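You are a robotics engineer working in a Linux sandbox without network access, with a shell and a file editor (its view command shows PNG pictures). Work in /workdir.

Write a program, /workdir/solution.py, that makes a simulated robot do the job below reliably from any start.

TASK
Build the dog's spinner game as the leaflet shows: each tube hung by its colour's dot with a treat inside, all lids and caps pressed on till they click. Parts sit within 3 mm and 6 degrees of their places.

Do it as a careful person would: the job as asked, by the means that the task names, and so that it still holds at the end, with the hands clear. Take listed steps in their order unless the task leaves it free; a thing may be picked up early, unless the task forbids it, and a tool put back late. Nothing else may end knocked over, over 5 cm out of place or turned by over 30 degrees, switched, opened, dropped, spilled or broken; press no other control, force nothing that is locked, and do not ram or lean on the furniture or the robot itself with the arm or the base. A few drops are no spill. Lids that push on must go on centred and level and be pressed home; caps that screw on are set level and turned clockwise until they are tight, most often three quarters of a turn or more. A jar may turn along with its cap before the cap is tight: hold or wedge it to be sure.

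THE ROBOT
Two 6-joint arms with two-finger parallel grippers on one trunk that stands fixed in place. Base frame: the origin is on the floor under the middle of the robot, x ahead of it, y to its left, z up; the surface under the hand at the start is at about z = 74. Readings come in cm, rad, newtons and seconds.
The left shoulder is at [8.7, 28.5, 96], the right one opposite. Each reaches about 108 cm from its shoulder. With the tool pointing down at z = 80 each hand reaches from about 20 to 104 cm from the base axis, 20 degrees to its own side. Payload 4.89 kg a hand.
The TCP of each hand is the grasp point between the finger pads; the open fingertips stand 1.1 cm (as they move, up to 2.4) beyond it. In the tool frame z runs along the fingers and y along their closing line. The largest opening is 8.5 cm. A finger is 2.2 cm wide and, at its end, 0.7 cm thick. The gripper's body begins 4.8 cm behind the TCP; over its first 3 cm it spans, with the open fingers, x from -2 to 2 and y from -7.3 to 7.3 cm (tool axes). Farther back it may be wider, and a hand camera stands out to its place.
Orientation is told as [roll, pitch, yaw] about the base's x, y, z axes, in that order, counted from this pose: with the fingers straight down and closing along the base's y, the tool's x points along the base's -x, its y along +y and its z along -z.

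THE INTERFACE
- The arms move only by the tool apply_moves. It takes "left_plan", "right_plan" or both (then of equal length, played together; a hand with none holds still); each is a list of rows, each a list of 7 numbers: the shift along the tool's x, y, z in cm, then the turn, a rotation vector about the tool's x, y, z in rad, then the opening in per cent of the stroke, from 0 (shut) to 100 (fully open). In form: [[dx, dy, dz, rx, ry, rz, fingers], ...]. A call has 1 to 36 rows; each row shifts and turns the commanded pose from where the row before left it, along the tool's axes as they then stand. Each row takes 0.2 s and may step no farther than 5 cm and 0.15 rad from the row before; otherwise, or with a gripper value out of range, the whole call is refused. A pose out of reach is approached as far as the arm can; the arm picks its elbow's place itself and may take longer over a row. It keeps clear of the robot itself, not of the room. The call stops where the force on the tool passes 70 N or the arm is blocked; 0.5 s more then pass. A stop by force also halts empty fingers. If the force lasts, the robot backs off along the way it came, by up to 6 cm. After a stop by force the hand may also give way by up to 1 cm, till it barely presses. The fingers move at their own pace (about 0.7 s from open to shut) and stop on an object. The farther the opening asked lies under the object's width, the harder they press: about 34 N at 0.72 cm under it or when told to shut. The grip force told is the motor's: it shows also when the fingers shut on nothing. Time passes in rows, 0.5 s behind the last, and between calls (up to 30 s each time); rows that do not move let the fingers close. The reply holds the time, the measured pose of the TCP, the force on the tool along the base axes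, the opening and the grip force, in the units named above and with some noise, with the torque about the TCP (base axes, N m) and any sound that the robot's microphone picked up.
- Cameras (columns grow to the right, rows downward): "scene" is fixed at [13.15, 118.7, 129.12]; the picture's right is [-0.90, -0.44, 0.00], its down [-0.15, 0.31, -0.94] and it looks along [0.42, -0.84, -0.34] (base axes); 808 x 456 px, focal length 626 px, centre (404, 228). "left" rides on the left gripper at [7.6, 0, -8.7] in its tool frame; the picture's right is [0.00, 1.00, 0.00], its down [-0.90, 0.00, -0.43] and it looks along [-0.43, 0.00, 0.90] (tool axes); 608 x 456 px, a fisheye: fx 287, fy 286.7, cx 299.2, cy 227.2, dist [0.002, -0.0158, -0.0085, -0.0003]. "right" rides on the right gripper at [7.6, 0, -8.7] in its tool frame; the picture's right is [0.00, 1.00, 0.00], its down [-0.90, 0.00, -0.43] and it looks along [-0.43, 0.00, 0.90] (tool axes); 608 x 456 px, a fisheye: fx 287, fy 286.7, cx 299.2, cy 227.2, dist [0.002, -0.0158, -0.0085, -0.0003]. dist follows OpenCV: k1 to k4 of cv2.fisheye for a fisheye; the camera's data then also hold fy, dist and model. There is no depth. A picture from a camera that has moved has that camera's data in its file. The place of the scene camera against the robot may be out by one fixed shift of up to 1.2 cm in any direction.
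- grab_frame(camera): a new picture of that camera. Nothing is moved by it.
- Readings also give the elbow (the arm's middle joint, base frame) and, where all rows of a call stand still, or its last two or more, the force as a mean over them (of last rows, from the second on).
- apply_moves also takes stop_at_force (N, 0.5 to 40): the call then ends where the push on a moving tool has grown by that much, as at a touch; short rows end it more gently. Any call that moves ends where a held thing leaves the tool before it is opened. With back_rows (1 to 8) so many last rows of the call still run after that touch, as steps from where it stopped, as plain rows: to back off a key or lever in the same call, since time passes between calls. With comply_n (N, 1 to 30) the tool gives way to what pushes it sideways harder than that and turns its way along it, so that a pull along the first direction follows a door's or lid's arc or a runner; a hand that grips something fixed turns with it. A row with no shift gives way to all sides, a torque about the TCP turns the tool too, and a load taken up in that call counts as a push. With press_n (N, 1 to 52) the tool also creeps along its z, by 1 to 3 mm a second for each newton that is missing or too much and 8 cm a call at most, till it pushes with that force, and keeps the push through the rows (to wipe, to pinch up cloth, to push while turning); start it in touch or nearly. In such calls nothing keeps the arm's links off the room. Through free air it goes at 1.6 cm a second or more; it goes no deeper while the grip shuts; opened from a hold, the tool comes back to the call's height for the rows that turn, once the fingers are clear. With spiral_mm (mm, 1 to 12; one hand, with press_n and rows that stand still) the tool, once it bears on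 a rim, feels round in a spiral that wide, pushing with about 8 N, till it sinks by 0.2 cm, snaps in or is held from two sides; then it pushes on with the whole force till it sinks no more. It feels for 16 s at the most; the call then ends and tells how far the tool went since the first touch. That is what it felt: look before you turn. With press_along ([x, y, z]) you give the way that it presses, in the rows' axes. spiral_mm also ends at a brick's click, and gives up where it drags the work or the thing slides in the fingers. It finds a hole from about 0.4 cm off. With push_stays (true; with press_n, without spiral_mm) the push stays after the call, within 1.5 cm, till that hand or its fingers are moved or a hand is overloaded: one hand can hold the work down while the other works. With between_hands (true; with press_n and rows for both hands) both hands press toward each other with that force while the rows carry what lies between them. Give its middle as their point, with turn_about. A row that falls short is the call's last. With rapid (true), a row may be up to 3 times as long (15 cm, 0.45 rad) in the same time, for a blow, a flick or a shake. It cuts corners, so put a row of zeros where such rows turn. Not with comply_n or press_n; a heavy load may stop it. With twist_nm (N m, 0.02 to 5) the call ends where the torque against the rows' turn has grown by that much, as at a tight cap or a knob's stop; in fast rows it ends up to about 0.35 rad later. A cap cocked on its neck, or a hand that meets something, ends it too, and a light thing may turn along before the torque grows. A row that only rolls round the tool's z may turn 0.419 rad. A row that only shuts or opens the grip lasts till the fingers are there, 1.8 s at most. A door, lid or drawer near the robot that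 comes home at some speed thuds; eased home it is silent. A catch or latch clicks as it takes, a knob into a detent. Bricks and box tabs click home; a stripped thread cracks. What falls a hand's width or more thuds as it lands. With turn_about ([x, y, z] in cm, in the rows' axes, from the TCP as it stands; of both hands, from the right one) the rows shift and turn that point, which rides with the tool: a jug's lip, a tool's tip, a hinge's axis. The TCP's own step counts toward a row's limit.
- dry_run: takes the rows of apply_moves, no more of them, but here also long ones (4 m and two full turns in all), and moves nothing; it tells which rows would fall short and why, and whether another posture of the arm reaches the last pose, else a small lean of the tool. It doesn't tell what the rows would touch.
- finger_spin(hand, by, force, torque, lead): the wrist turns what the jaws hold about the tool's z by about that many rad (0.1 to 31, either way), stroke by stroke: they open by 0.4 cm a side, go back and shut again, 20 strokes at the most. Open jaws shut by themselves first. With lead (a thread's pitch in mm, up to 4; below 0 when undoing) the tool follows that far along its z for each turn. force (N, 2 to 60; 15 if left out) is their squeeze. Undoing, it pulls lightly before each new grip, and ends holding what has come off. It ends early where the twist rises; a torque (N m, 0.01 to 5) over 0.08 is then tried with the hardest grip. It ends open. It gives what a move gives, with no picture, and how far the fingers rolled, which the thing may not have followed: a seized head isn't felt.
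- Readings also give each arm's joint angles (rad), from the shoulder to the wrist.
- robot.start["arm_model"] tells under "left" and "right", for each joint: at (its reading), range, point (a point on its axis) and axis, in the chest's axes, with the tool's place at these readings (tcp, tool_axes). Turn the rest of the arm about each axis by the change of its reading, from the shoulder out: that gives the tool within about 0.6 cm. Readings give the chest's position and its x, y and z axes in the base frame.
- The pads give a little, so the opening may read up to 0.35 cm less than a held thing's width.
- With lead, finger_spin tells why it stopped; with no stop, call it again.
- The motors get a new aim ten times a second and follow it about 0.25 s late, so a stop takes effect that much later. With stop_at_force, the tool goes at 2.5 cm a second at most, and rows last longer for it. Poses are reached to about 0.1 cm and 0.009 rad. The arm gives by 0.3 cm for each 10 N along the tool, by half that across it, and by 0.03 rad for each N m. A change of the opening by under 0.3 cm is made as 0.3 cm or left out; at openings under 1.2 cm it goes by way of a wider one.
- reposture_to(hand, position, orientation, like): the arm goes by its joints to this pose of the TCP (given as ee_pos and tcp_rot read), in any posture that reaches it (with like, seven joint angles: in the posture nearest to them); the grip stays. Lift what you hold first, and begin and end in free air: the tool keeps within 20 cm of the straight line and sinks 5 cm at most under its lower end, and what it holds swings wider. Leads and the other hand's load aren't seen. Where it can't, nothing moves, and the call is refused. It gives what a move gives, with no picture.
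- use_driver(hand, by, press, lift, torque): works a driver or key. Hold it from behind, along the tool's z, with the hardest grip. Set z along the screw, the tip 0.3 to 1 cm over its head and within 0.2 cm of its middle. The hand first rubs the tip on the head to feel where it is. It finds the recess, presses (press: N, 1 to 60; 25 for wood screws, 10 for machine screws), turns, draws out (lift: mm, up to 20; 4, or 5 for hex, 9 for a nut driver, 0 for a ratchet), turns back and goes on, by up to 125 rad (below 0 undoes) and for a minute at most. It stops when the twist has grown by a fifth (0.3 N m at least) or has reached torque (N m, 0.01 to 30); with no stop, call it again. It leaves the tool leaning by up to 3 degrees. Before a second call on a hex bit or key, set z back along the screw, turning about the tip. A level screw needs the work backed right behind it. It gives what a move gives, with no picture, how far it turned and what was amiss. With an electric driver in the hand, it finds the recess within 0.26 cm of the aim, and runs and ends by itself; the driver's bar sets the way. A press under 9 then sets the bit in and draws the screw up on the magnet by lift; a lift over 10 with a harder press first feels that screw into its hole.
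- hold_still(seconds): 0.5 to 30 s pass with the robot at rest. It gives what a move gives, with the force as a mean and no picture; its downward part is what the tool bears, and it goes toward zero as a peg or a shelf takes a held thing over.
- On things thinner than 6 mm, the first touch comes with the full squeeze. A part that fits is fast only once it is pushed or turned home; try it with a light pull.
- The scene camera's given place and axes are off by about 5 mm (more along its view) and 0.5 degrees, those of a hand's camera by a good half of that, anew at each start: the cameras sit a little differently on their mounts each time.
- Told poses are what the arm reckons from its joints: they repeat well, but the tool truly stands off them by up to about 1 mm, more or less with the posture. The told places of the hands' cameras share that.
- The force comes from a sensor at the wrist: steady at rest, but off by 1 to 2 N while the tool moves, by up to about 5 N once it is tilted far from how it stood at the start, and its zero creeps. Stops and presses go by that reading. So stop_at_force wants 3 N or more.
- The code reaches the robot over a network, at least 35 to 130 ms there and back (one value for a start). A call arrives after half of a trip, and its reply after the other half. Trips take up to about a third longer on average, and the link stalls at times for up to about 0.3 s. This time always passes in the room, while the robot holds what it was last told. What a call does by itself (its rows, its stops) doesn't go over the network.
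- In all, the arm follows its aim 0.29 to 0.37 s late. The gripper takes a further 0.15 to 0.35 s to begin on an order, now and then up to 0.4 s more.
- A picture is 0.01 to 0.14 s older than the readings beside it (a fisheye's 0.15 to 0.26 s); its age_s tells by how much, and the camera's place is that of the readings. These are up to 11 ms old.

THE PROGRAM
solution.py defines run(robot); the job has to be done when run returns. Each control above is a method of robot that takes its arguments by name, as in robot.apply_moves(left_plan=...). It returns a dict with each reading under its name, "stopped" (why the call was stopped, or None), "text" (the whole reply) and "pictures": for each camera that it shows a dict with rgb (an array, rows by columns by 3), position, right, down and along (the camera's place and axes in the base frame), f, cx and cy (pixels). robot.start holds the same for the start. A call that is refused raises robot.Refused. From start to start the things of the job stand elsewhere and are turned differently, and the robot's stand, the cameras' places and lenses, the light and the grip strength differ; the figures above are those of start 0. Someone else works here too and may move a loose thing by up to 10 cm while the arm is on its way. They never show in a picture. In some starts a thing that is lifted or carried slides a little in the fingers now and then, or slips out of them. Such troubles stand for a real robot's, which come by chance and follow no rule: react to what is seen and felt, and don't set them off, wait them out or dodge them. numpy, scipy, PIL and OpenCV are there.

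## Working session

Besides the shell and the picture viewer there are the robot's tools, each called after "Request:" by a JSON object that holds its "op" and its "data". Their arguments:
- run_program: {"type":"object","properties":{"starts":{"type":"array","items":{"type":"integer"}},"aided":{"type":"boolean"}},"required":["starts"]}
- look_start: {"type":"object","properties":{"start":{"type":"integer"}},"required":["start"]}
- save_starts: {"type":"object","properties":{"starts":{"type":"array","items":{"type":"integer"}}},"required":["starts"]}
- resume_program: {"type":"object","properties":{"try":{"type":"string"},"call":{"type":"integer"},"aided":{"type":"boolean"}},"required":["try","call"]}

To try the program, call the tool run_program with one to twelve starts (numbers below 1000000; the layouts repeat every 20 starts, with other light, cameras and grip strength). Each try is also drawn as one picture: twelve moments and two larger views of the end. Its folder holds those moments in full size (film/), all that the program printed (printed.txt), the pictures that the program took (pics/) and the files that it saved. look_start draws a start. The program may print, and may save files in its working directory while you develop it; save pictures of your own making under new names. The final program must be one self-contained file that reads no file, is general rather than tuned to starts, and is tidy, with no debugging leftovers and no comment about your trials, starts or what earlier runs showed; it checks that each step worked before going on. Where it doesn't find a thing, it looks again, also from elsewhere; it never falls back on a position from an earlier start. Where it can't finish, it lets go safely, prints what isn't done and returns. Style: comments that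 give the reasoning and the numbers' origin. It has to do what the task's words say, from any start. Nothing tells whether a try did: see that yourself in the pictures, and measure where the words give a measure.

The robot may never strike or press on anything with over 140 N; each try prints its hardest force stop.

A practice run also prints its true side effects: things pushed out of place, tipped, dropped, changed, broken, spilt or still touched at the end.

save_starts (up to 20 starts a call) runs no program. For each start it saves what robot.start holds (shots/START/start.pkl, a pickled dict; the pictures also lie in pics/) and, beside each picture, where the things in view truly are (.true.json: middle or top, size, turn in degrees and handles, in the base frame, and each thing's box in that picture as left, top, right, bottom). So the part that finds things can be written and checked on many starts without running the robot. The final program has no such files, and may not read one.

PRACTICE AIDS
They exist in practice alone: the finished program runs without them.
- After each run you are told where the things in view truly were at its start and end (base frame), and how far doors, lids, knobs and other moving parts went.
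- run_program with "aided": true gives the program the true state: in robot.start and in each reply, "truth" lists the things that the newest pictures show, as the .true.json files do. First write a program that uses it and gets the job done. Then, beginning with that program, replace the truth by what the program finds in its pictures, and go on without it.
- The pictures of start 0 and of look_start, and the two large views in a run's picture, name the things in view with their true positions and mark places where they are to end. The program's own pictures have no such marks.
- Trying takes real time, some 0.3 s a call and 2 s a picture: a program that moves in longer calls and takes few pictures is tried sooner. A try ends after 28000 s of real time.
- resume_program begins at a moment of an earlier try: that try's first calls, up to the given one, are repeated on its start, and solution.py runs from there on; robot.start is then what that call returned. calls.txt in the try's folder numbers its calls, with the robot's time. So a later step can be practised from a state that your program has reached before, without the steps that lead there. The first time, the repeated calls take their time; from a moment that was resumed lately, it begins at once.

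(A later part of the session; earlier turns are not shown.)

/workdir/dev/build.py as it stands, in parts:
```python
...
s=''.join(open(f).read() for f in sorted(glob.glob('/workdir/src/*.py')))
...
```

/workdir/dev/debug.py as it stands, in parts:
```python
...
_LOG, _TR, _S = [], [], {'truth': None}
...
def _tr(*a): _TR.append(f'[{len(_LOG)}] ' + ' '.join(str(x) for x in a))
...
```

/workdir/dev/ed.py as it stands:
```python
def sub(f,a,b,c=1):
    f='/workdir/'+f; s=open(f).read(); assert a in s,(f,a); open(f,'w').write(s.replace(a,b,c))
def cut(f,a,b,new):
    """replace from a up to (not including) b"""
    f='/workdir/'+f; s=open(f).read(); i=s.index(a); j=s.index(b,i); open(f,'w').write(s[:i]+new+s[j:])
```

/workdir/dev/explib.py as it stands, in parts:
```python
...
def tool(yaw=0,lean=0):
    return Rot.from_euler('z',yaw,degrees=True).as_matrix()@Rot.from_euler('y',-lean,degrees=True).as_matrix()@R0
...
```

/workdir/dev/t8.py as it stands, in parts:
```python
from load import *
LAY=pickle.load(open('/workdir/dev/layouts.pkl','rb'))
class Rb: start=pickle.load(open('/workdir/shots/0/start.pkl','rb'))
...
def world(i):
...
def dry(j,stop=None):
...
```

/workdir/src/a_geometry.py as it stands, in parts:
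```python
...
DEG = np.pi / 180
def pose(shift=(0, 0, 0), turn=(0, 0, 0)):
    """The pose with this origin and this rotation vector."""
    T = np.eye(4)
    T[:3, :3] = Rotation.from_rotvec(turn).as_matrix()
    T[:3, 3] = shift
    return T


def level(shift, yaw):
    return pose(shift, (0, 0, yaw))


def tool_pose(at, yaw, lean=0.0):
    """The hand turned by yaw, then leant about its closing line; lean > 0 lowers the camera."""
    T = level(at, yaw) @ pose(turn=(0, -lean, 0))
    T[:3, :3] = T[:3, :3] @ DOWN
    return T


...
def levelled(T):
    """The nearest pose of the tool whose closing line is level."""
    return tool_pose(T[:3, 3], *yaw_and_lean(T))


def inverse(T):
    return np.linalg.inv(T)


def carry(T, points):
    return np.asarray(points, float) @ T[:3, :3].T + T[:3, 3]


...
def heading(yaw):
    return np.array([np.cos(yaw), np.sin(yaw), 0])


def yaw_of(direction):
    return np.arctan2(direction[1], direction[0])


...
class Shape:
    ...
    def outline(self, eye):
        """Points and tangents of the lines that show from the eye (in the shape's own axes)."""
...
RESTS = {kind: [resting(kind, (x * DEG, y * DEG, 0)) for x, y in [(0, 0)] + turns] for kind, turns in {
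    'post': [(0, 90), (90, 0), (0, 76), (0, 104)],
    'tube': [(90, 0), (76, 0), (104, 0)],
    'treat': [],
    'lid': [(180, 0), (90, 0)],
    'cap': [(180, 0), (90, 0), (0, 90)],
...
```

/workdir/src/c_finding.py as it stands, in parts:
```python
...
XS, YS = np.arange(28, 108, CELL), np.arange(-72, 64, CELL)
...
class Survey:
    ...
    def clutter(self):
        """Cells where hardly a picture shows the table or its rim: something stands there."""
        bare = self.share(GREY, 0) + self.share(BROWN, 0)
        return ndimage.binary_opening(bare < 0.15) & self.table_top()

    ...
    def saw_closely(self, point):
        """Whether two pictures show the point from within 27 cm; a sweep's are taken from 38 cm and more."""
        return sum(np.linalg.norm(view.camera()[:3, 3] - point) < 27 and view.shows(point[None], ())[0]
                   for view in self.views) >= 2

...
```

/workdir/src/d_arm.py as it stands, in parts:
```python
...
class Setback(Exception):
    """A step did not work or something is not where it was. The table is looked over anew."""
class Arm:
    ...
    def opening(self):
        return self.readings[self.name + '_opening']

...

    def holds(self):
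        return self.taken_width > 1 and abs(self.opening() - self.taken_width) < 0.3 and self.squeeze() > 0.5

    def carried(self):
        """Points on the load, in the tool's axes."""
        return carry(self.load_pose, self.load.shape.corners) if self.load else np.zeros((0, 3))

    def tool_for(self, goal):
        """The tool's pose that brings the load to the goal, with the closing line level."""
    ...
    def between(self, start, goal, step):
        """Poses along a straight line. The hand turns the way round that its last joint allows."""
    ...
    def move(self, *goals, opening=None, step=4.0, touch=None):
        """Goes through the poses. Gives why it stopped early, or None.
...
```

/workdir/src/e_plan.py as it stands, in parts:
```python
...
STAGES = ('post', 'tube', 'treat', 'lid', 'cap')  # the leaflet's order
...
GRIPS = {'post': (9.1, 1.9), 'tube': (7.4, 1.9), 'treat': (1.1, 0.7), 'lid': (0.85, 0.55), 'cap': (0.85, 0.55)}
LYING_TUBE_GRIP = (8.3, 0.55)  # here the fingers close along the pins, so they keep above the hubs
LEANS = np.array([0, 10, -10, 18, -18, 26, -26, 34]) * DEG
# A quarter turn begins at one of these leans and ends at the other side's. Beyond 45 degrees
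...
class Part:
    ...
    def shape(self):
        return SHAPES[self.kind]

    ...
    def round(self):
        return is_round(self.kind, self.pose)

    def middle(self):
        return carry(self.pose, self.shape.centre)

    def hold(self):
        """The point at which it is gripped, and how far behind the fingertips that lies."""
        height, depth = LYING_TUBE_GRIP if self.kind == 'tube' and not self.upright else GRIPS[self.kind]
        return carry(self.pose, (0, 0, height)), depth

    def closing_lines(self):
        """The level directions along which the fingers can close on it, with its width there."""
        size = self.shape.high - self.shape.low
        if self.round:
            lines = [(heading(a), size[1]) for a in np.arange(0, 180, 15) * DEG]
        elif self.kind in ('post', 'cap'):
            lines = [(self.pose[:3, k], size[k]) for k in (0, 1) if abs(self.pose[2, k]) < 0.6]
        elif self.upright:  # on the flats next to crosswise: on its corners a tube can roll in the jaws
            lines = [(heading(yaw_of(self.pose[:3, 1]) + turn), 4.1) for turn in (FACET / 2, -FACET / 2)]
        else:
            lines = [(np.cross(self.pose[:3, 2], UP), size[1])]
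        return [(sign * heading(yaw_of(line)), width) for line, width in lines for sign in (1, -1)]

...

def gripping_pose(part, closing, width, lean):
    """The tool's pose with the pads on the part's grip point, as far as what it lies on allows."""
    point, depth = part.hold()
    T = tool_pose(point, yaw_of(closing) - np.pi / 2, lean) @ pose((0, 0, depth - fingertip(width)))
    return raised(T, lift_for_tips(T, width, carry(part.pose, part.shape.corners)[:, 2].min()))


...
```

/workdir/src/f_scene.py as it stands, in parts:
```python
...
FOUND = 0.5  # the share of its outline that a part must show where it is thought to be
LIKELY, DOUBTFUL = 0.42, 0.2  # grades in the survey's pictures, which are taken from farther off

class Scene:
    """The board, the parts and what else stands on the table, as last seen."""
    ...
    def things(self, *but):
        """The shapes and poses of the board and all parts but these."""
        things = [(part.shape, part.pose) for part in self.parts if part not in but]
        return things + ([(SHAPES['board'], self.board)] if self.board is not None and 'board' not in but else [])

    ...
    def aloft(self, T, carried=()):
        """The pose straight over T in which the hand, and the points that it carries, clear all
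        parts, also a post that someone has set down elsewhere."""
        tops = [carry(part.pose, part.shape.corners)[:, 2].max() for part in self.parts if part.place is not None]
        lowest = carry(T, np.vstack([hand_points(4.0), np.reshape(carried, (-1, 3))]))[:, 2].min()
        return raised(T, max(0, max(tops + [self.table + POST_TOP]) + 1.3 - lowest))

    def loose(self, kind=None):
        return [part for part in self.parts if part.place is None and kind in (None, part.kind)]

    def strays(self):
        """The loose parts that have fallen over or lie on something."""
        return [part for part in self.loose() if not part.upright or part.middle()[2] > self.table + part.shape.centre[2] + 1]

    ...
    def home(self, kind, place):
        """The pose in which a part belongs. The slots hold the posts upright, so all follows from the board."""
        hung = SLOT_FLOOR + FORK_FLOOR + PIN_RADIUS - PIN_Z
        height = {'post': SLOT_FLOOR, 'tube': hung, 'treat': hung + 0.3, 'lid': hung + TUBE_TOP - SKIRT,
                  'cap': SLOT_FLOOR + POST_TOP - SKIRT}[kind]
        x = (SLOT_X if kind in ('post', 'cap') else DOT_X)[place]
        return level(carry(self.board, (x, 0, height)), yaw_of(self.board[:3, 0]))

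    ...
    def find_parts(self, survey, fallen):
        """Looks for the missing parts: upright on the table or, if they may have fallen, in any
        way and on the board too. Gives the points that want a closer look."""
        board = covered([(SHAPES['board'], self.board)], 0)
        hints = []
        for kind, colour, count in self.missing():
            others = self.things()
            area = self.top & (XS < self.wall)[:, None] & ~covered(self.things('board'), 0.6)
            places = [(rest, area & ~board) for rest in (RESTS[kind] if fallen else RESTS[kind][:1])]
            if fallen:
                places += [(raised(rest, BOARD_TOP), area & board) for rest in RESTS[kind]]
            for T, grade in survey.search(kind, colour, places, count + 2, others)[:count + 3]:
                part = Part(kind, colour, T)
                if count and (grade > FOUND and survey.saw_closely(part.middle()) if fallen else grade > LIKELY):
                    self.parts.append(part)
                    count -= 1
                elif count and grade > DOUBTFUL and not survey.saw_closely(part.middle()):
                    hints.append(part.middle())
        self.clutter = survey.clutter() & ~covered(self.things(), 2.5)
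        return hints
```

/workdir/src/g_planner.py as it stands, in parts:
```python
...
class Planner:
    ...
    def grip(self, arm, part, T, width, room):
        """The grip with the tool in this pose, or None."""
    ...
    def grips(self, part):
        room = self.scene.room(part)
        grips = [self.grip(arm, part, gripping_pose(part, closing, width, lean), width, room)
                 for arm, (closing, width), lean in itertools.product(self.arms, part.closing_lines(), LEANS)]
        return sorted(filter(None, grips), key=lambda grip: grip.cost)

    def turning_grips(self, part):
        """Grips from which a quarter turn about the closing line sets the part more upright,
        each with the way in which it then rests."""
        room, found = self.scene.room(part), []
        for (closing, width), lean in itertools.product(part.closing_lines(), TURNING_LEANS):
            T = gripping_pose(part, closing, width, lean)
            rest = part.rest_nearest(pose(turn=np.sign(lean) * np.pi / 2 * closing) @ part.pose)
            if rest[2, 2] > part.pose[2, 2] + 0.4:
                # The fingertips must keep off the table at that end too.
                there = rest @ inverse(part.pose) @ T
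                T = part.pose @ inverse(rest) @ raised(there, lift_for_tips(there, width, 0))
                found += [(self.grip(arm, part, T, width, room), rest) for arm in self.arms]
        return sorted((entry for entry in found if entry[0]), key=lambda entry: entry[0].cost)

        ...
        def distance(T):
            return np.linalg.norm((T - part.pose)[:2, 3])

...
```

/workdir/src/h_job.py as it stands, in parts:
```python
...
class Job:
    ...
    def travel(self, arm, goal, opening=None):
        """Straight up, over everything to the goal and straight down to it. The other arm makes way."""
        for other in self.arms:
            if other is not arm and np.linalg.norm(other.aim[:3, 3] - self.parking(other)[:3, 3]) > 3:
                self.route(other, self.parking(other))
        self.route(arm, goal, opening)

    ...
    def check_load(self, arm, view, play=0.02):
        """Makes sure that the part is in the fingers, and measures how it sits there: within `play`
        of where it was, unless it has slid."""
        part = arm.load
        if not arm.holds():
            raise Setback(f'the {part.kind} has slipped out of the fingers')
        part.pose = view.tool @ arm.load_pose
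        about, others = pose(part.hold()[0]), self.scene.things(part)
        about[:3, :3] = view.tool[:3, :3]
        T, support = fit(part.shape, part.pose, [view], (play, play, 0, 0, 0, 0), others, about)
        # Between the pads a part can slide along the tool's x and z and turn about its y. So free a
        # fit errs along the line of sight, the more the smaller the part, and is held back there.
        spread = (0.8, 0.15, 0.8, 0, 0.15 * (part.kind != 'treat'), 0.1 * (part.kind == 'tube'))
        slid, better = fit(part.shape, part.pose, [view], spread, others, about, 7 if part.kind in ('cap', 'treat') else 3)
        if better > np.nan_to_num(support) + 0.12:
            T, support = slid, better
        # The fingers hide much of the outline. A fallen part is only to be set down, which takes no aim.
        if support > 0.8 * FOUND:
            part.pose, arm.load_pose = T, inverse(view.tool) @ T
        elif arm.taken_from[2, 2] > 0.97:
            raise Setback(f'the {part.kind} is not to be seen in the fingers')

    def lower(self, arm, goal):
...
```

```bash
cd /workdir; cat > /tmp/e1.py <<'E'
import sys; sys.path.insert(0,'/workdir/dev')
from ed import *
cut('src/e_plan.py','    def hold(self):','    def closing_lines','''    def holds(self):
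        """The points at which it can be gripped, each with how far behind the fingertips it lies. The
        first is the usual one; the others serve to draw a fallen part out of a corner."""
        height, depth = LYING_TUBE_GRIP if self.kind == 'tube' and not self.upright else GRIPS[self.kind]
        others = LOWER_GRIPS if self.kind in ('post', 'tube') and not self.upright else ()
        return [(carry(self.pose, (0, 0, z)), depth) for z in (height, *others)]

''')
sub('src/e_plan.py',"LEANS = np.array([0,","LOWER_GRIPS = (3.6, 1.0)\nLEANS = np.array([0,")
cut('src/e_plan.py','def gripping_pose','    T = tool_pose(point','''def gripping_pose(part, hold, closing, width, lean):
    """The tool's pose with the pads on a grip point, as far as what the part lies on allows."""
    point, depth = hold
''')
sub('src/g_planner.py','''        grips = [self.grip(arm, part, gripping_pose(part, closing, width, lean), width, room)
                 for arm, (closing, width), lean in itertools.product(self.arms, part.closing_lines(), LEANS)]''',
'''        ways = itertools.product(self.arms, part.holds(), part.closing_lines(), LEANS)
        grips = [self.grip(arm, part, gripping_pose(part, hold, closing, width, lean), width, room)
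                 for arm, hold, (closing, width), lean in ways]''')
sub('src/g_planner.py',"T = gripping_pose(part, closing, width, lean)","T = gripping_pose(part, part.holds()[0], closing, width, lean)")
sub('src/h_job.py','''        about, others = pose(part.hold()[0]), self.scene.things(part)
        about[:3, :3] = view.tool[:3, :3]
''','''        about, others = view.tool @ pose((0, 0, 1)), self.scene.things(part)  # where the pads bear
''')
sub('src/h_job.py','''        # The fingers hide much of the outline. A fallen part is only to be set down, which takes no aim.
        if support > 0.8 * FOUND:
            part.pose, arm.load_pose = T, inverse(view.tool) @ T
        elif arm.taken_from[2, 2] > 0.97:
            raise Setback(f'the {part.kind} is not to be seen in the fingers')
''','''        # The fingers hide much of the outline and glare can wash it out. The last measure then stands.
        if support > 0.8 * FOUND:
            part.pose, arm.load_pose = T, inverse(view.tool) @ T
''')
sub('src/f_scene.py','''                elif count and grade > DOUBTFUL and not survey.saw_closely(part.middle()):
                    hints.append(part.middle())
''','''                elif count > 0 and grade > DOUBTFUL and not survey.saw_closely(part.middle()):
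                    hints.append(part.middle())
                    count -= grade > CLEAR  # then the weaker hints can wait
''')
sub('src/f_scene.py',"LIKELY, DOUBTFUL = 0.42, 0.2","CLEAR, LIKELY, DOUBTFUL = 0.6, 0.42, 0.2")
E
python3 /tmp/e1.py
cat > dev/drop.py <<'E'


# ---- practice rig: lets go of parts in mid-air to exercise the recovery
_KINDS = ('post',)
_rng = np.random.default_rng()
_inst = Job.install
def _drop_install(j, plan):
    arm, part = plan.grip.arm, plan.grip.part
    if part.kind in _KINDS and not _S.get('dropped'):
        _S['dropped'] = True
        a, b = j.scene.aloft(arm.aim, arm.carried()), j.scene.aloft(plan.tool, arm.carried())
        share = _rng.choice([0, 0, _rng.uniform(.2, .9), 1])
        way = arm.between(a, b, 1.0); T = way[int(share * (len(way) - 1))]
        j.travel(arm, T)
        tilt = _rng.normal(0, 3.5 * DEG, 3) * [1, 1, 0]
        arm.move(arm.aim @ pose(turn=tilt))
        w = arm.opening(); arm.move(opening=w + 1.0); heard = arm.heard; arm.move(levelled(arm.aim), opening=0)
        _tr('DROPPED', part.kind, 'share', round(float(share), 2), T[:3, 3], heard, [(t['name'][-8:], t['centre'], t['tilt']) for t in arm.readings.get('truth') or [] if t['tilt'] > 5 and 'treat' not in t['name']])
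        raise Setback('test drop')
    _inst(j, plan); _S['dropped'] = False
Job.install = _drop_install
_stage = Scene.stage
Scene.stage = lambda s: (lambda k: k if k and STAGES.index(k) <= STAGES.index(_KINDS[-1]) or s.strays() else None)(_stage(s))
E
python3 dev/build.py dev/drop.py
cat > dev/mc.py <<'E'
"""Monte Carlo: share of lying-post poses for which the planner gets the post home."""
from t8 import *
rng=np.random.default_rng(int(sys.argv[1])); kind=sys.argv[3] if len(sys.argv)>3 else 'post'
for it in range(int(sys.argv[2])):
    i=rng.integers(20); j=world(i); s=j.scene
    if kind!='post':
        for k,p in enumerate(s.loose('post')): p.place=k; p.pose=s.home('post',k)
    posts=s.loose(kind); p=posts[rng.integers(len(posts))]
    for k,q in enumerate([q for q in posts if q is not p][:rng.integers(4)] if kind=='post' else []): q.place=k; q.pose=s.home('post',k)
    rest=RESTS[kind][1+(kind=='post' and rng.random()<.3)]; origin=p.pose[:3,3].copy()
    for _ in range(200):
        a=rng.uniform(0,6.28); T=level(origin+rng.uniform(3,14)*heading(a),rng.uniform(0,6.28))@rest
        P=carry(T,p.shape.points)
        if P[:,0].max()<s.wall+.5 and P[:,0].min()>s.wall-47 and all(sh.solids[0].distance(carry(inverse(U),P)).min()>0.1 for sh,U in s.things(p)) and T[1,3]>YS[s.clutter.any(0)].max()+3: break
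    p.pose=T; t=time.time(); out=dry(j,STAGES[STAGES.index(kind)+1])
    print(i,carry(T,p.shape.centre).round(0),'wall',round(s.wall-P[:,0].max(),1),'dir',round(yaw_of(T[:3,2])/DEG),out,round(time.time()-t),flush=True)
E
cd dev; (timeout 400 python3 mc.py 1 30 > /tmp/mc1.txt &  timeout 400 python3 mc.py 2 30 > /tmp/mc2.txt; wait); cat /tmp/mc1.txt /tmp/mc2.txt | cut -c1-170
```

```text
1890 lines
9 [ 66. -45.  76.] wall 11.3 dir 104  po:rT(4) po:rT/35(4) po:r3 1
19 [ 65. -41.  75.] wall 17.4 dir 94  po:rTw(7) po:lT/35w(5) po:r1 po:r2 po:l3 2
0 [ 66. -27.  75.] wall 23.2 dir 42  po:rTw(7) po:lT/35w(6) po:l0 po:r1 po:r2 po:r3 2
5 [ 64. -35.  75.] wall 19.6 dir 22  po:rTw(8) po:rT/35w(5) po:r2 po:r3 1
9 [ 43. -48.  75.] wall 30.9 dir 53  po:rT/-45w(9) po:r3 0
17 [ 69. -48.  75.] wall 20.7 dir -71  po:rTw(7) po:rT/35w(5) po:r3 1
7 [ 72. -30.  75.] wall 10.8 dir -128  po:rT/35w(5) po:r1 po:r2 po:l3 1
1 [ 49. -40.  75.] wall 36.4 dir -118  po:rT/35w(5) po:r2 po:r3 1
9 [ 45. -43.  75.] wall 31.8 dir -83  po:rT/35w(5) po:r3 0
16 [ 81. -28.  75.] wall 4.9 dir -111  po:rT/10w(11) po:lT/35w(5) po:r0 po:r1 po:r2 po:l3/10 2
14 [ 65. -30.  76.] wall 30.0 dir -52  po:rT/35(4) po:l2/10 po:r3/18(3) 0
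7 [ 86. -13.  75.] wall 0.1 dir 92  po:r2 tu:rT FAIL no post is seen where it can be taken 1
6 [ 53. -45.  75.] wall 29.7 dir 135  po:rT/35w(5) po:r3 1
5 [ 50. -15.  75.] wall 33.5 dir -145  po:rT/35w(6) po:r1 po:r2 po:r3 1
6 [ 69. -34.  75.] wall 15.6 dir 77  po:rTw(7) po:rT/35w(5) po:r3 1
13 [ 58. -48.  75.] wall 24.2 dir -83  po:rT/-55w(18) po:r0 po:r1 po:r2 po:r3 1
15 [ 79. -33.  75.] wall 11.4 dir 111  po:rTw(7) po:rT/35w(5) po:r3 1
2 [ 79. -18.  75.] wall 2.5 dir -87  po:r1 po:r2 tu:lT FAIL no post is seen where it can be taken 2
16 [ 50. -35.  75.] wall 33.4 dir 6  po:rTw(8) po:rT/35w(6) po:r3 1
12 [66. -7. 75.] wall 27.4 dir 159  po:rT/35w(5) po:l1 po:r2 po:r3 1
14 [ 72. -46.  76.] wall 22.4 dir -160  po:rT/35(10) po:r3/18(3) po:r2/10 po:r1/10 1
18 [70. 11. 75.] wall 4.2 dir 140  po:lTw(7) po:lT/35w(5) po:r2 po:l3 1
13 [ 74. -53.  75.] wall 7.9 dir -82  po:rT/35w(8) po:r2 po:r3 0
12 [ 74. -17.  75.] wall 21.6 dir -117  po:rTw(8) po:lT/35w(5) po:r3 po:l2 1
9 [ 59. -40.  75.] wall 14.7 dir 52  po:rTw(7) po:lT/35w(5) po:r2 po:l3 1
3 [ 64. -27.  76.] wall 24.6 dir -27  po:rT/35(5) po:l2 po:r3 1
14 [ 79. -42.  75.] wall 17.0 dir -73  po:rT/35w(5) po:r3/18(3) po:r2/10 1
10 [ 78. -46.  75.] wall 11.5 dir 42  po:rT/35w(6) po:r2 po:r3 0
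12 [ 84. -28.  75.] wall 10.7 dir -126  po:rT/35w(6) po:l0 po:r1/10 po:r2 po:r3 1
1 [ 77. -38.  76.] wall 7.7 dir -34  po:rT(4) po:lT/35(4) po:r3 po:l2 1
16 [ 58. -38.  75.] wall 28.6 dir 99  po:rTw(7) po:rT/35w(5) po:r0 po:r1 po:r2 po:r3 2
5 [52.  3. 75.] wall 33.0 dir -119  po:rT/35w(5) po:r2 po:r3 1
18 [ 65. -37.  75.] wall 8.3 dir -27  po:l0 po:r1 po:r2 FAIL no post is seen where it can be taken 2
12 [ 72. -15.  75.] wall 24.0 dir 73  po:r1/10 po:r2 tu:rT po:rTw(10) po:rT/-45w(8) po:r3 3
8 [ 68. -57.  75.] wall 16.1 dir -174  po:rTw(7) po:lT/35w(5) po:r2 po:l3/18 1
13 [ 54. -46.  75.] wall 25.8 dir -139  po:rT/35w(5) po:r2 po:r3 0
1 [ 63. -43.  75.] wall 23.4 dir 78  po:rTw(7) po:rT/35w(5) po:r1 po:r2 po:r3 1
9 [ 73. -32.  76.] wall 2.5 dir -127  po:rT(5) po:lT/35(4) po:l0 po:r1 po:r2 po:r3 2
6 [ 52. -44.  75.] wall 30.1 dir 147  po:rT/35w(5) po:r1 po:r2 po:r3 1
7 [84. -4. 76.] wall -0.3 dir -49  po:rT(4) po:lT/35(4) po:l0 po:r1 po:r2 po:r3 2
1 [ 78. -40.  76.] wall 6.8 dir 133  po:rT(4) po:rT/35(4) po:r3 1
16 [ 76. -54.  75.] wall 8.5 dir -138  po:rTw(7) po:rT/35w(5) po:r2 po:r3 1
3 [ 59. -38.  76.] wall 33.4 dir -75  po:rT(4) po:rT/35(4) po:l2 po:r3 1
19 [ 67. -41.  75.] wall 11.5 dir 140  po:rTw(8) po:lT/35w(5) po:r1 po:r2 po:l3 2
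19 [ 81. -25.  76.] wall 0.5 dir 69  po:rT/18(7) po:lT/35(4) po:l3 1
10 [ 60. -29.  75.] wall 28.5 dir -157  po:rT/-10w(9) po:rT/35w(5) po:r1 po:r2 po:r3 2
19 [ 59. -42.  76.] wall 21.6 dir -125  po:rT/35(4) po:r2 po:r3 1
1 [ 81. -46.  75.] wall 3.5 dir -139  po:rT/35w(5) po:r3 0
19 [ 74. -36.  75.] wall 8.0 dir 87  po:r0 po:r1 po:r2 tu:rT po:rT/35w(5) po:r3 2
5 [ 47. -34.  75.] wall 39.2 dir -104  po:rT/35w(5) po:r0 po:r1 po:r2 po:r3 1
2 [ 46. -20.  76.] wall 32.9 dir 16  po:lT/35(5) po:r1 po:r2 po:r3 1
19 [ 74. -37.  75.] wall 6.3 dir -116  po:rTw(8) po:lT/35w(5) po:r2 po:l3 1
1 [ 55. -41.  75.] wall 31.1 dir 70  po:rTw(7) po:lT/35w(5) po:r2 po:l3 1
18 [ 69. -25.  75.] wall 6.3 dir -118  po:rTw(10) po:lT/35w(5) po:l0 po:r1 po:r2 po:l3 2
18 [73.  8. 76.] wall 2.9 dir 125  po:lT/35(4) po:l3 0
5 [ 54. -26.  75.] wall 29.5 dir 24  po:rTw(9) po:rT/-45w(8) po:r3 1
3 [ 73. -27.  76.] wall 17.1 dir 134  po:rT/18(6) po:lT/35(4) po:r3 po:l1 po:r2/10 2
7 [ 76. -29.  76.] wall 7.0 dir -33  po:rT/-10(6) po:rT/35(4) po:l1 po:r2 po:r3 1
12 [ 68. -23.  75.] wall 27.6 dir 108  po:rT/26w(11) po:rT/35w(5) po:r3 1
6 [ 77. -35.  75.] wall 5.4 dir -38  po:rTw(7) po:rT/35w(5) po:r0 po:r1 po:r2 po:r3 2
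```

Request:
{"op": "run_program", "data": {"starts": [48,49,50,51,52,53], "aided": true}}

```text
start 48: the program ran to its end; ended at 1151 s after 491 calls; force stops 0; side effects: none; picture: runs/033_start48/film.png
truly, at the start (base frame, cm): spinner board middle [70.0, -10.2, 75.3], turned -90.0 degrees; forked post middle [54.6, -47.5, 79.6], turned 13.0 degrees; forked post middle [66.3, -55.0, 79.6], turned -163.0 degrees; forked post middle [60.6, -54.7, 79.6], turned 11.0 degrees; forked post middle [72.3, -51.1, 79.6], turned -49.0 degrees; red tube middle [65.3, -35.3, 78.6], turned 54.0 degrees; treat ball middle [59.3, -18.2, 75.1], turned 77.0 degrees; yellow tube middle [81.5, -44.8, 78.6], turned -27.0 degrees; treat ball middle [80.7, -31.3, 75.1], turned 92.0 degrees; blue tube middle [51.2, -31.3, 78.6], turned 93.0 degrees; treat ball middle [59.7, 1.3, 75.1], turned -92.0 degrees; post cap middle [82.8, -2.0, 74.8], turned 132.0 degrees; post cap middle [77.6, 14.2, 74.8], turned 20.0 degrees; post cap middle [63.2, 11.7, 74.8], turned -85.0 degrees; post cap middle [69.9, 17.4, 74.8], turned -64.0 degrees; tube lid middle [54.9, 19.6, 74.7], turned -94.0 degrees
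truly, at the end (base frame, cm): spinner board middle [70.0, -10.3, 75.3], turned -90.0 degrees; forked post middle [70.0, -14.1, 80.6], turned 90.0 degrees; forked post middle [69.9, -6.3, 80.6], turned -90.0 degrees; forked post middle [64.6, -67.3, 76.4], turned 50.0 degrees; forked post middle [69.9, 1.5, 80.6], turned -90.0 degrees; red tube middle [65.3, -35.3, 78.6], turned 54.0 degrees; treat ball middle [59.3, -18.2, 75.1], turned 77.0 degrees; yellow tube middle [81.5, -44.8, 78.6], turned -27.0 degrees; treat ball middle [80.7, -31.3, 75.1], turned 92.0 degrees; blue tube middle [51.2, -31.3, 78.6], turned 93.0 degrees; treat ball middle [57.9, 1.9, 75.1], turned -99.0 degrees; post cap middle [82.8, -2.0, 74.8], turned 132.0 degrees; post cap middle [77.6, 14.2, 74.8], turned 20.0 degrees; post cap middle [63.2, 11.7, 74.8], turned -85.0 degrees; post cap middle [69.9, 17.4, 74.8], turned -64.0 degrees; tube lid middle [54.9, 19.6, 74.7], turned -94.0 degrees
Looking again: test drop
Looking again: test drop
Looking again: the right arm did not arrive: stopped in row 5 (right hand): the held thing left the tool; the commanded pose is now the measured one
Looking again: test drop
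Looking again: no post is seen where it can be taken
Looking again: no post is seen where it can be taken
Looking again: no post is seen where it can be taken
Looking again: no post is seen where it can be taken
Looking again: no post is seen where it can be taken
Looking again: no post is seen where it can be taken
Not done: post 4 is not in its place; tube 1 is not in its place; tube 2 is not in its place; tube 3 is not in its place; treat 1 is not in its place; treat 2 is not in its place; treat 3 is not in its place; lid 1 is not in its place; lid 2 is not in its place; lid 3 is not in its place; cap 1 is not in its place; cap 2 is not in its place; cap 3 is not in its place; cap 4 is not in its place

start 49: the program ran to its end; ended at 1376 s after 586 calls; force stops 0; side effects: none; picture: runs/033_start49/film.png
truly, at the start (base frame, cm): spinner board middle [59.5, -7.7, 75.3], turned -90.0 degrees; forked post middle [58.9, -39.4, 79.6], turned -25.0 degrees; forked post middle [75.0, -24.7, 79.6], turned 110.0 degrees; forked post middle [54.6, -46.8, 79.6], turned 55.0 degrees; forked post middle [47.7, -37.8, 79.6], turned -169.0 degrees; red tube middle [55.6, -31.2, 78.6], turned 123.0 degrees; treat ball middle [40.1, -10.5, 75.1], turned -108.0 degrees; yellow tube middle [64.9, -32.0, 78.6], turned 2.0 degrees; treat ball middle [46.3, -32.3, 75.1], turned -81.0 degrees; blue tube middle [43.9, -25.1, 78.6], turned -88.0 degrees; treat ball middle [39.8, 3.8, 75.1], turned -121.0 degrees; post cap middle [73.4, 5.6, 74.8], turned -165.0 degrees; post cap middle [61.9, 13.4, 74.8], turned -27.0 degrees; post cap middle [56.5, 15.6, 74.8], turned 6.0 degrees; post cap middle [63.4, 20.9, 74.8], turned -120.0 degrees; tube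 lid middle [48.4, 25.4, 74.7], turned -5.0 degrees
truly, at the end (base frame, cm): spinner board middle [59.4, -7.8, 75.3], turned -90.0 degrees; forked post middle [59.4, -3.9, 80.6], turned -90.0 degrees; forked post middle [59.4, 3.9, 80.6], turned 90.0 degrees; forked post middle [40.2, 30.8, 74.9], turned -150.0 degrees; forked post middle [62.1, -25.3, 77.0], turned 90.0 degrees; red tube middle [55.6, -31.2, 78.6], turned 123.0 degrees; treat ball middle [40.1, -10.5, 75.1], turned -108.0 degrees; yellow tube middle [65.0, -32.3, 78.6], turned 1.0 degrees; treat ball middle [46.3, -32.3, 75.1], turned -81.0 degrees; blue tube middle [43.9, -25.1, 78.6], turned -88.0 degrees; treat ball middle [39.8, 3.8, 75.1], turned -121.0 degrees; post cap middle [69.5, 30.8, 74.8], turned -168.0 degrees; post cap middle [45.3, 14.1, 74.8], turned 3.0 degrees; post cap middle [56.5, 15.6, 74.8], turned 6.0 degrees; post cap middle [63.4, 20.9, 74.8], turned -120.0 degrees; tube lid middle [48.4, 25.4, 74.7], turned -5.0 degrees
Looking again: test drop
Looking again: test drop
Looking again: test drop
Looking again: no post is seen where it can be taken
Looking again: no post is seen where it can be taken
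Looking again: the fingers have not closed on the post
Looking again: the left arm did not arrive: None
Looking again: the fingers have not closed on the post
Not done: post 3 is not in its place; post 4 is not in its place; tube 1 is not in its place; tube 2 is not in its place; tube 3 is not in its place; treat 1 is not in its place; treat 2 is not in its place; treat 3 is not in its place; lid 1 is not in its place; lid 2 is not in its place; lid 3 is not in its place; cap 1 is not in its place; cap 2 is not in its place; cap 3 is not in its place; cap 4 is not in its place

start 50: the program ran to its end; ended at 1219 s after 527 calls; force stops 0; side effects: none; picture: runs/033_start50/film.png
truly, at the start (base frame, cm): spinner board middle [74.1, 0.4, 75.3], turned -88.0 degrees; forked post middle [69.4, -32.4, 79.6], turned 71.0 degrees; forked post middle [74.5, -45.1, 79.6], turned -74.0 degrees; forked post middle [83.0, -32.6, 79.6], turned -164.0 degrees; forked post middle [55.1, -31.4, 79.6], turned 61.0 degrees; red tube middle [75.2, -25.0, 78.6], turned 174.0 degrees; treat ball middle [85.6, -1.0, 75.1], turned 43.0 degrees; yellow tube middle [87.6, -24.6, 78.6], turned -97.0 degrees; treat ball middle [56.9, 9.5, 75.1], turned 10.0 degrees; blue tube middle [57.8, -23.3, 78.6], turned 73.0 degrees; treat ball middle [76.0, -38.7, 75.1], turned 89.0 degrees; post cap middle [88.5, 19.5, 74.8], turned 42.0 degrees; post cap middle [87.8, 27.9, 74.8], turned 133.0 degrees; post cap middle [73.0, 25.9, 74.8], turned -130.0 degrees; post cap middle [56.6, 17.6, 74.8], turned -137.0 degrees; tube lid middle [61.5, 36.7, 74.7], turned 141.0 degrees
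truly, at the end (base frame, cm): spinner board middle [74.0, 0.3, 75.3], turned -88.0 degrees; forked post middle [73.5, 12.0, 80.6], turned 92.0 degrees; forked post middle [74.2, -3.5, 80.6], turned -86.0 degrees; forked post middle [73.9, 4.3, 80.6], turned -87.0 degrees; forked post middle [74.5, -11.4, 80.6], turned -87.0 degrees; red tube middle [82.8, -34.1, 78.6], turned 174.0 degrees; treat ball middle [85.6, -1.0, 75.1], turned 43.0 degrees; yellow tube middle [87.6, -24.6, 78.6], turned -97.0 degrees; treat ball middle [56.9, 9.5, 75.1], turned 10.0 degrees; blue tube middle [83.9, -43.2, 78.6], turned 163.0 degrees; treat ball middle [76.0, -38.7, 75.1], turned 89.0 degrees; post cap middle [88.5, 19.5, 74.8], turned 42.0 degrees; post cap middle [87.8, 27.9, 74.8], turned 133.0 degrees; post cap middle [73.0, 25.9, 74.8], turned -130.0 degrees; post cap middle [56.6, 17.6, 74.8], turned -137.0 degrees; tube lid middle [61.5, 36.7, 74.7], turned 141.0 degrees
Looking again: test drop
Looking again: test drop
Looking again: a tube has been moved
Looking again: test drop
Looking again: the right arm did not arrive: stopped in row 4 (right hand): the held thing left the tool; the commanded pose is now the measured one
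Looking again: no post is seen where it can be taken
Looking again: test drop
Not done: tube 1 is not in its place; tube 2 is not in its place; tube 3 is not in its place; treat 1 is not in its place; treat 2 is not in its place; treat 3 is not in its place; lid 1 is not in its place; lid 2 is not in its place; lid 3 is not in its place; cap 1 is not in its place; cap 2 is not in its place; cap 3 is not in its place; cap 4 is not in its place

start 51: the program ran to its end; ended at 2101 s after 920 calls; force stops 0; side effects: none; picture: runs/033_start51/film.png
truly, at the start (base frame, cm): spinner board middle [63.5, 0.5, 75.3], turned -85.0 degrees; forked post middle [80.1, -32.3, 79.6], turned 64.0 degrees; forked post middle [69.8, -42.2, 79.6], turned -163.0 degrees; forked post middle [78.6, 8.8, 79.6], turned 76.0 degrees; forked post middle [59.2, -37.3, 79.6], turned -34.0 degrees; red tube middle [61.2, -24.6, 78.6], turned 77.0 degrees; treat ball middle [45.4, 3.9, 75.1], turned 162.0 degrees; yellow tube middle [72.0, -28.1, 78.6], turned -129.0 degrees; treat ball middle [51.0, 6.5, 75.1], turned -5.0 degrees; blue tube middle [45.1, -26.3, 78.6], turned 57.0 degrees; treat ball middle [52.3, -22.9, 75.1], turned 23.0 degrees; post cap middle [71.4, 20.6, 74.8], turned -97.0 degrees; post cap middle [79.9, 23.6, 74.8], turned -110.0 degrees; post cap middle [50.3, 19.0, 74.8], turned -93.0 degrees; post cap middle [54.8, 26.7, 74.8], turned 141.0 degrees; tube lid middle [45.4, 28.4, 74.7], turned 5.0 degrees
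truly, at the end (base frame, cm): spinner board middle [63.5, 0.5, 75.3], turned -85.0 degrees; forked post middle [62.5, 12.1, 80.6], turned 94.0 degrees; forked post middle [63.8, -3.4, 80.6], turned -85.0 degrees; forked post middle [84.1, 9.5, 79.6], turned 87.0 degrees; forked post middle [63.1, 4.4, 80.6], turned 95.0 degrees; red tube middle [61.1, -24.6, 78.6], turned 77.0 degrees; treat ball middle [45.4, 3.9, 75.1], turned 162.0 degrees; yellow tube middle [48.0, -42.5, 78.6], turned -160.0 degrees; treat ball middle [51.0, 6.5, 75.1], turned -5.0 degrees; blue tube middle [45.1, -26.3, 78.6], turned 57.0 degrees; treat ball middle [52.3, -22.9, 75.1], turned 23.0 degrees; post cap middle [71.4, 20.6, 74.8], turned -97.0 degrees; post cap middle [79.9, 23.6, 74.8], turned -110.0 degrees; post cap middle [50.3, 19.0, 74.8], turned -93.0 degrees; post cap middle [54.8, 26.7, 74.8], turned 141.0 degrees; tube lid middle [45.4, 28.4, 74.7], turned 5.0 degrees
Looking again: test drop
Looking again: test drop
Looking again: test drop
Looking again: no post is seen where it can be taken
Looking again: no post is seen where it can be taken
Looking again: no post is seen where it can be taken
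Looking again: no post is seen where it can be taken
Looking again: no post is seen where it can be taken
Looking again: no post is seen where it can be taken
Not done: post 4 is not in its place; tube 1 is not in its place; tube 2 is not in its place; tube 3 is not in its place; treat 1 is not in its place; treat 2 is not in its place; treat 3 is not in its place; lid 1 is not in its place; lid 2 is not in its place; lid 3 is not in its place; cap 1 is not in its place; cap 2 is not in its place; cap 3 is not in its place; cap 4 is not in its place

start 52: the program ran to its end; ended at 1223 s after 524 calls; force stops 0; side effects: wj post1 was dropped, not set down; wj post3 was dropped, not set down; wj post4 was dropped, not set down; picture: runs/033_start52/film.png
truly, at the start (base frame, cm): spinner board middle [78.6, 7.2, 75.3], turned -87.0 degrees; forked post middle [68.7, -17.9, 79.6], turned -99.0 degrees; forked post middle [74.9, -34.4, 79.6], turned 171.0 degrees; forked post middle [60.9, -39.4, 79.6], turned -55.0 degrees; forked post middle [66.0, -28.6, 79.6], turned 179.0 degrees; red tube middle [77.2, -22.5, 78.6], turned -51.0 degrees; treat ball middle [59.2, 1.0, 75.1], turned 60.0 degrees; yellow tube middle [92.2, -16.4, 78.6], turned -170.0 degrees; treat ball middle [79.2, 38.0, 75.1], turned 20.0 degrees; blue tube middle [60.2, -18.2, 78.6], turned 60.0 degrees; treat ball middle [68.5, -12.4, 75.1], turned -78.0 degrees; post cap middle [92.1, 7.0, 74.8], turned 127.0 degrees; post cap middle [90.6, 21.3, 74.8], turned 166.0 degrees; post cap middle [64.3, 22.5, 74.8], turned 139.0 degrees; post cap middle [73.9, 32.1, 74.8], turned 161.0 degrees; tube lid middle [58.8, 37.0, 74.7], turned -100.0 degrees
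truly, at the end (base frame, cm): spinner board middle [78.3, 6.9, 75.3], turned -87.0 degrees; forked post middle [77.6, 18.6, 80.6], turned -87.0 degrees; forked post middle [78.9, -4.8, 80.6], turned 93.0 degrees; forked post middle [78.1, 10.7, 80.6], turned 93.0 degrees; forked post middle [81.1, -12.5, 76.5], turned 93.0 degrees; red tube middle [64.3, -38.0, 78.6], turned -22.0 degrees; treat ball middle [59.2, 1.0, 75.1], turned 60.0 degrees; yellow tube middle [61.6, 12.2, 78.6], turned 163.0 degrees; treat ball middle [79.2, 38.0, 75.1], turned 20.0 degrees; blue tube middle [60.2, -18.2, 78.6], turned 60.0 degrees; treat ball middle [76.7, -37.2, 75.1], turned -78.0 degrees; post cap middle [92.1, 7.0, 74.8], turned 127.0 degrees; post cap middle [90.6, 21.3, 74.8], turned 166.0 degrees; post cap middle [64.3, 22.5, 74.8], turned 139.0 degrees; post cap middle [73.9, 32.1, 74.8], turned 161.0 degrees; tube lid middle [58.8, 37.0, 74.7], turned -100.0 degrees
Looking again: test drop
Looking again: test drop
Looking again: test drop
Looking again: test drop
Looking again: the tube has slipped out of the fingers
Looking again: no post is seen where it can be taken
Looking again: no post is seen where it can be taken
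Looking again: no post is seen where it can be taken
Looking again: no post is seen where it can be taken
Not done: post 3 is not in its place; tube 1 is not in its place; tube 2 is not in its place; tube 3 is not in its place; treat 1 is not in its place; treat 2 is not in its place; treat 3 is not in its place; lid 1 is not in its place; lid 2 is not in its place; lid 3 is not in its place; cap 1 is not in its place; cap 2 is not in its place; cap 3 is not in its place; cap 4 is not in its place

start 53: the program ran to its end; ended at 1258 s after 616 calls; force stops 0; side effects: wj treat1 on the floor; wj post1 was dropped, not set down; wj post2 was dropped, not set down; wj post4 was dropped, not set down; picture: runs/033_start53/film.png
truly, at the start (base frame, cm): spinner board middle [62.6, -5.6, 75.3], turned -92.0 degrees; forked post middle [46.7, -39.1, 79.6], turned 55.0 degrees; forked post middle [57.1, -42.3, 79.6], turned 170.0 degrees; forked post middle [78.2, -30.0, 79.6], turned 43.0 degrees; forked post middle [65.8, -50.9, 79.6], turned 106.0 degrees; red tube middle [59.8, -33.3, 78.6], turned -82.0 degrees; treat ball middle [42.5, 4.4, 75.1], turned 129.0 degrees; yellow tube middle [69.5, -28.2, 78.6], turned -38.0 degrees; treat ball middle [43.4, -12.6, 75.1], turned 85.0 degrees; blue tube middle [50.4, -27.1, 78.6], turned 164.0 degrees; treat ball middle [66.7, -37.9, 75.1], turned 73.0 degrees; post cap middle [65.5, 16.0, 74.8], turned -22.0 degrees; post cap middle [79.3, 14.5, 74.8], turned -117.0 degrees; post cap middle [49.5, 15.7, 74.8], turned -37.0 degrees; post cap middle [56.1, 17.9, 74.8], turned -92.0 degrees; tube lid middle [45.7, 30.2, 74.7], turned 31.0 degrees
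truly, at the end (base frame, cm): spinner board middle [62.6, -5.6, 75.3], turned -93.0 degrees; forked post middle [62.4, -9.5, 80.6], turned 87.0 degrees; forked post middle [62.8, -1.7, 80.6], turned -93.0 degrees; forked post middle [63.1, 6.1, 80.6], turned 87.0 degrees; forked post middle [62.0, -17.3, 80.6], turned -93.0 degrees; red tube middle [59.8, -33.3, 78.6], turned -82.0 degrees; yellow tube middle [69.5, -28.2, 78.6], turned -38.0 degrees; treat ball middle [43.4, -12.6, 75.1], turned 85.0 degrees; blue tube middle [50.4, -27.1, 78.6], turned 164.0 degrees; treat ball middle [66.7, -37.9, 75.1], turned 73.0 degrees; post cap middle [65.5, 16.0, 74.8], turned -22.0 degrees; post cap middle [79.3, 14.5, 74.8], turned -117.0 degrees; post cap middle [49.5, 15.7, 74.8], turned -37.0 degrees; post cap middle [56.1, 17.9, 74.8], turned -92.0 degrees; tube lid middle [45.7, 30.2, 74.7], turned 31.0 degrees; tube lid middle [58.5, 28.3, 74.7], turned 61.0 degrees
Looking again: test drop
Looking again: the right arm did not arrive: None
Looking again: the fingers met something on the way to the post
Looking again: the right arm did not arrive: None
Looking again: test drop
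Looking again: test drop
Looking again: row 1 steps farther than a row can; nothing moved
Not done: tube 1 is not in its place; tube 2 is not in its place; tube 3 is not in its place; treat 1 is not in its place; treat 2 is not in its place; treat 3 is not in its place; lid 1 is not in its place; lid 2 is not in its place; lid 3 is not in its place; cap 1 is not in its place; cap 2 is not in its place; cap 3 is not in its place; cap 4 is not in its place
```

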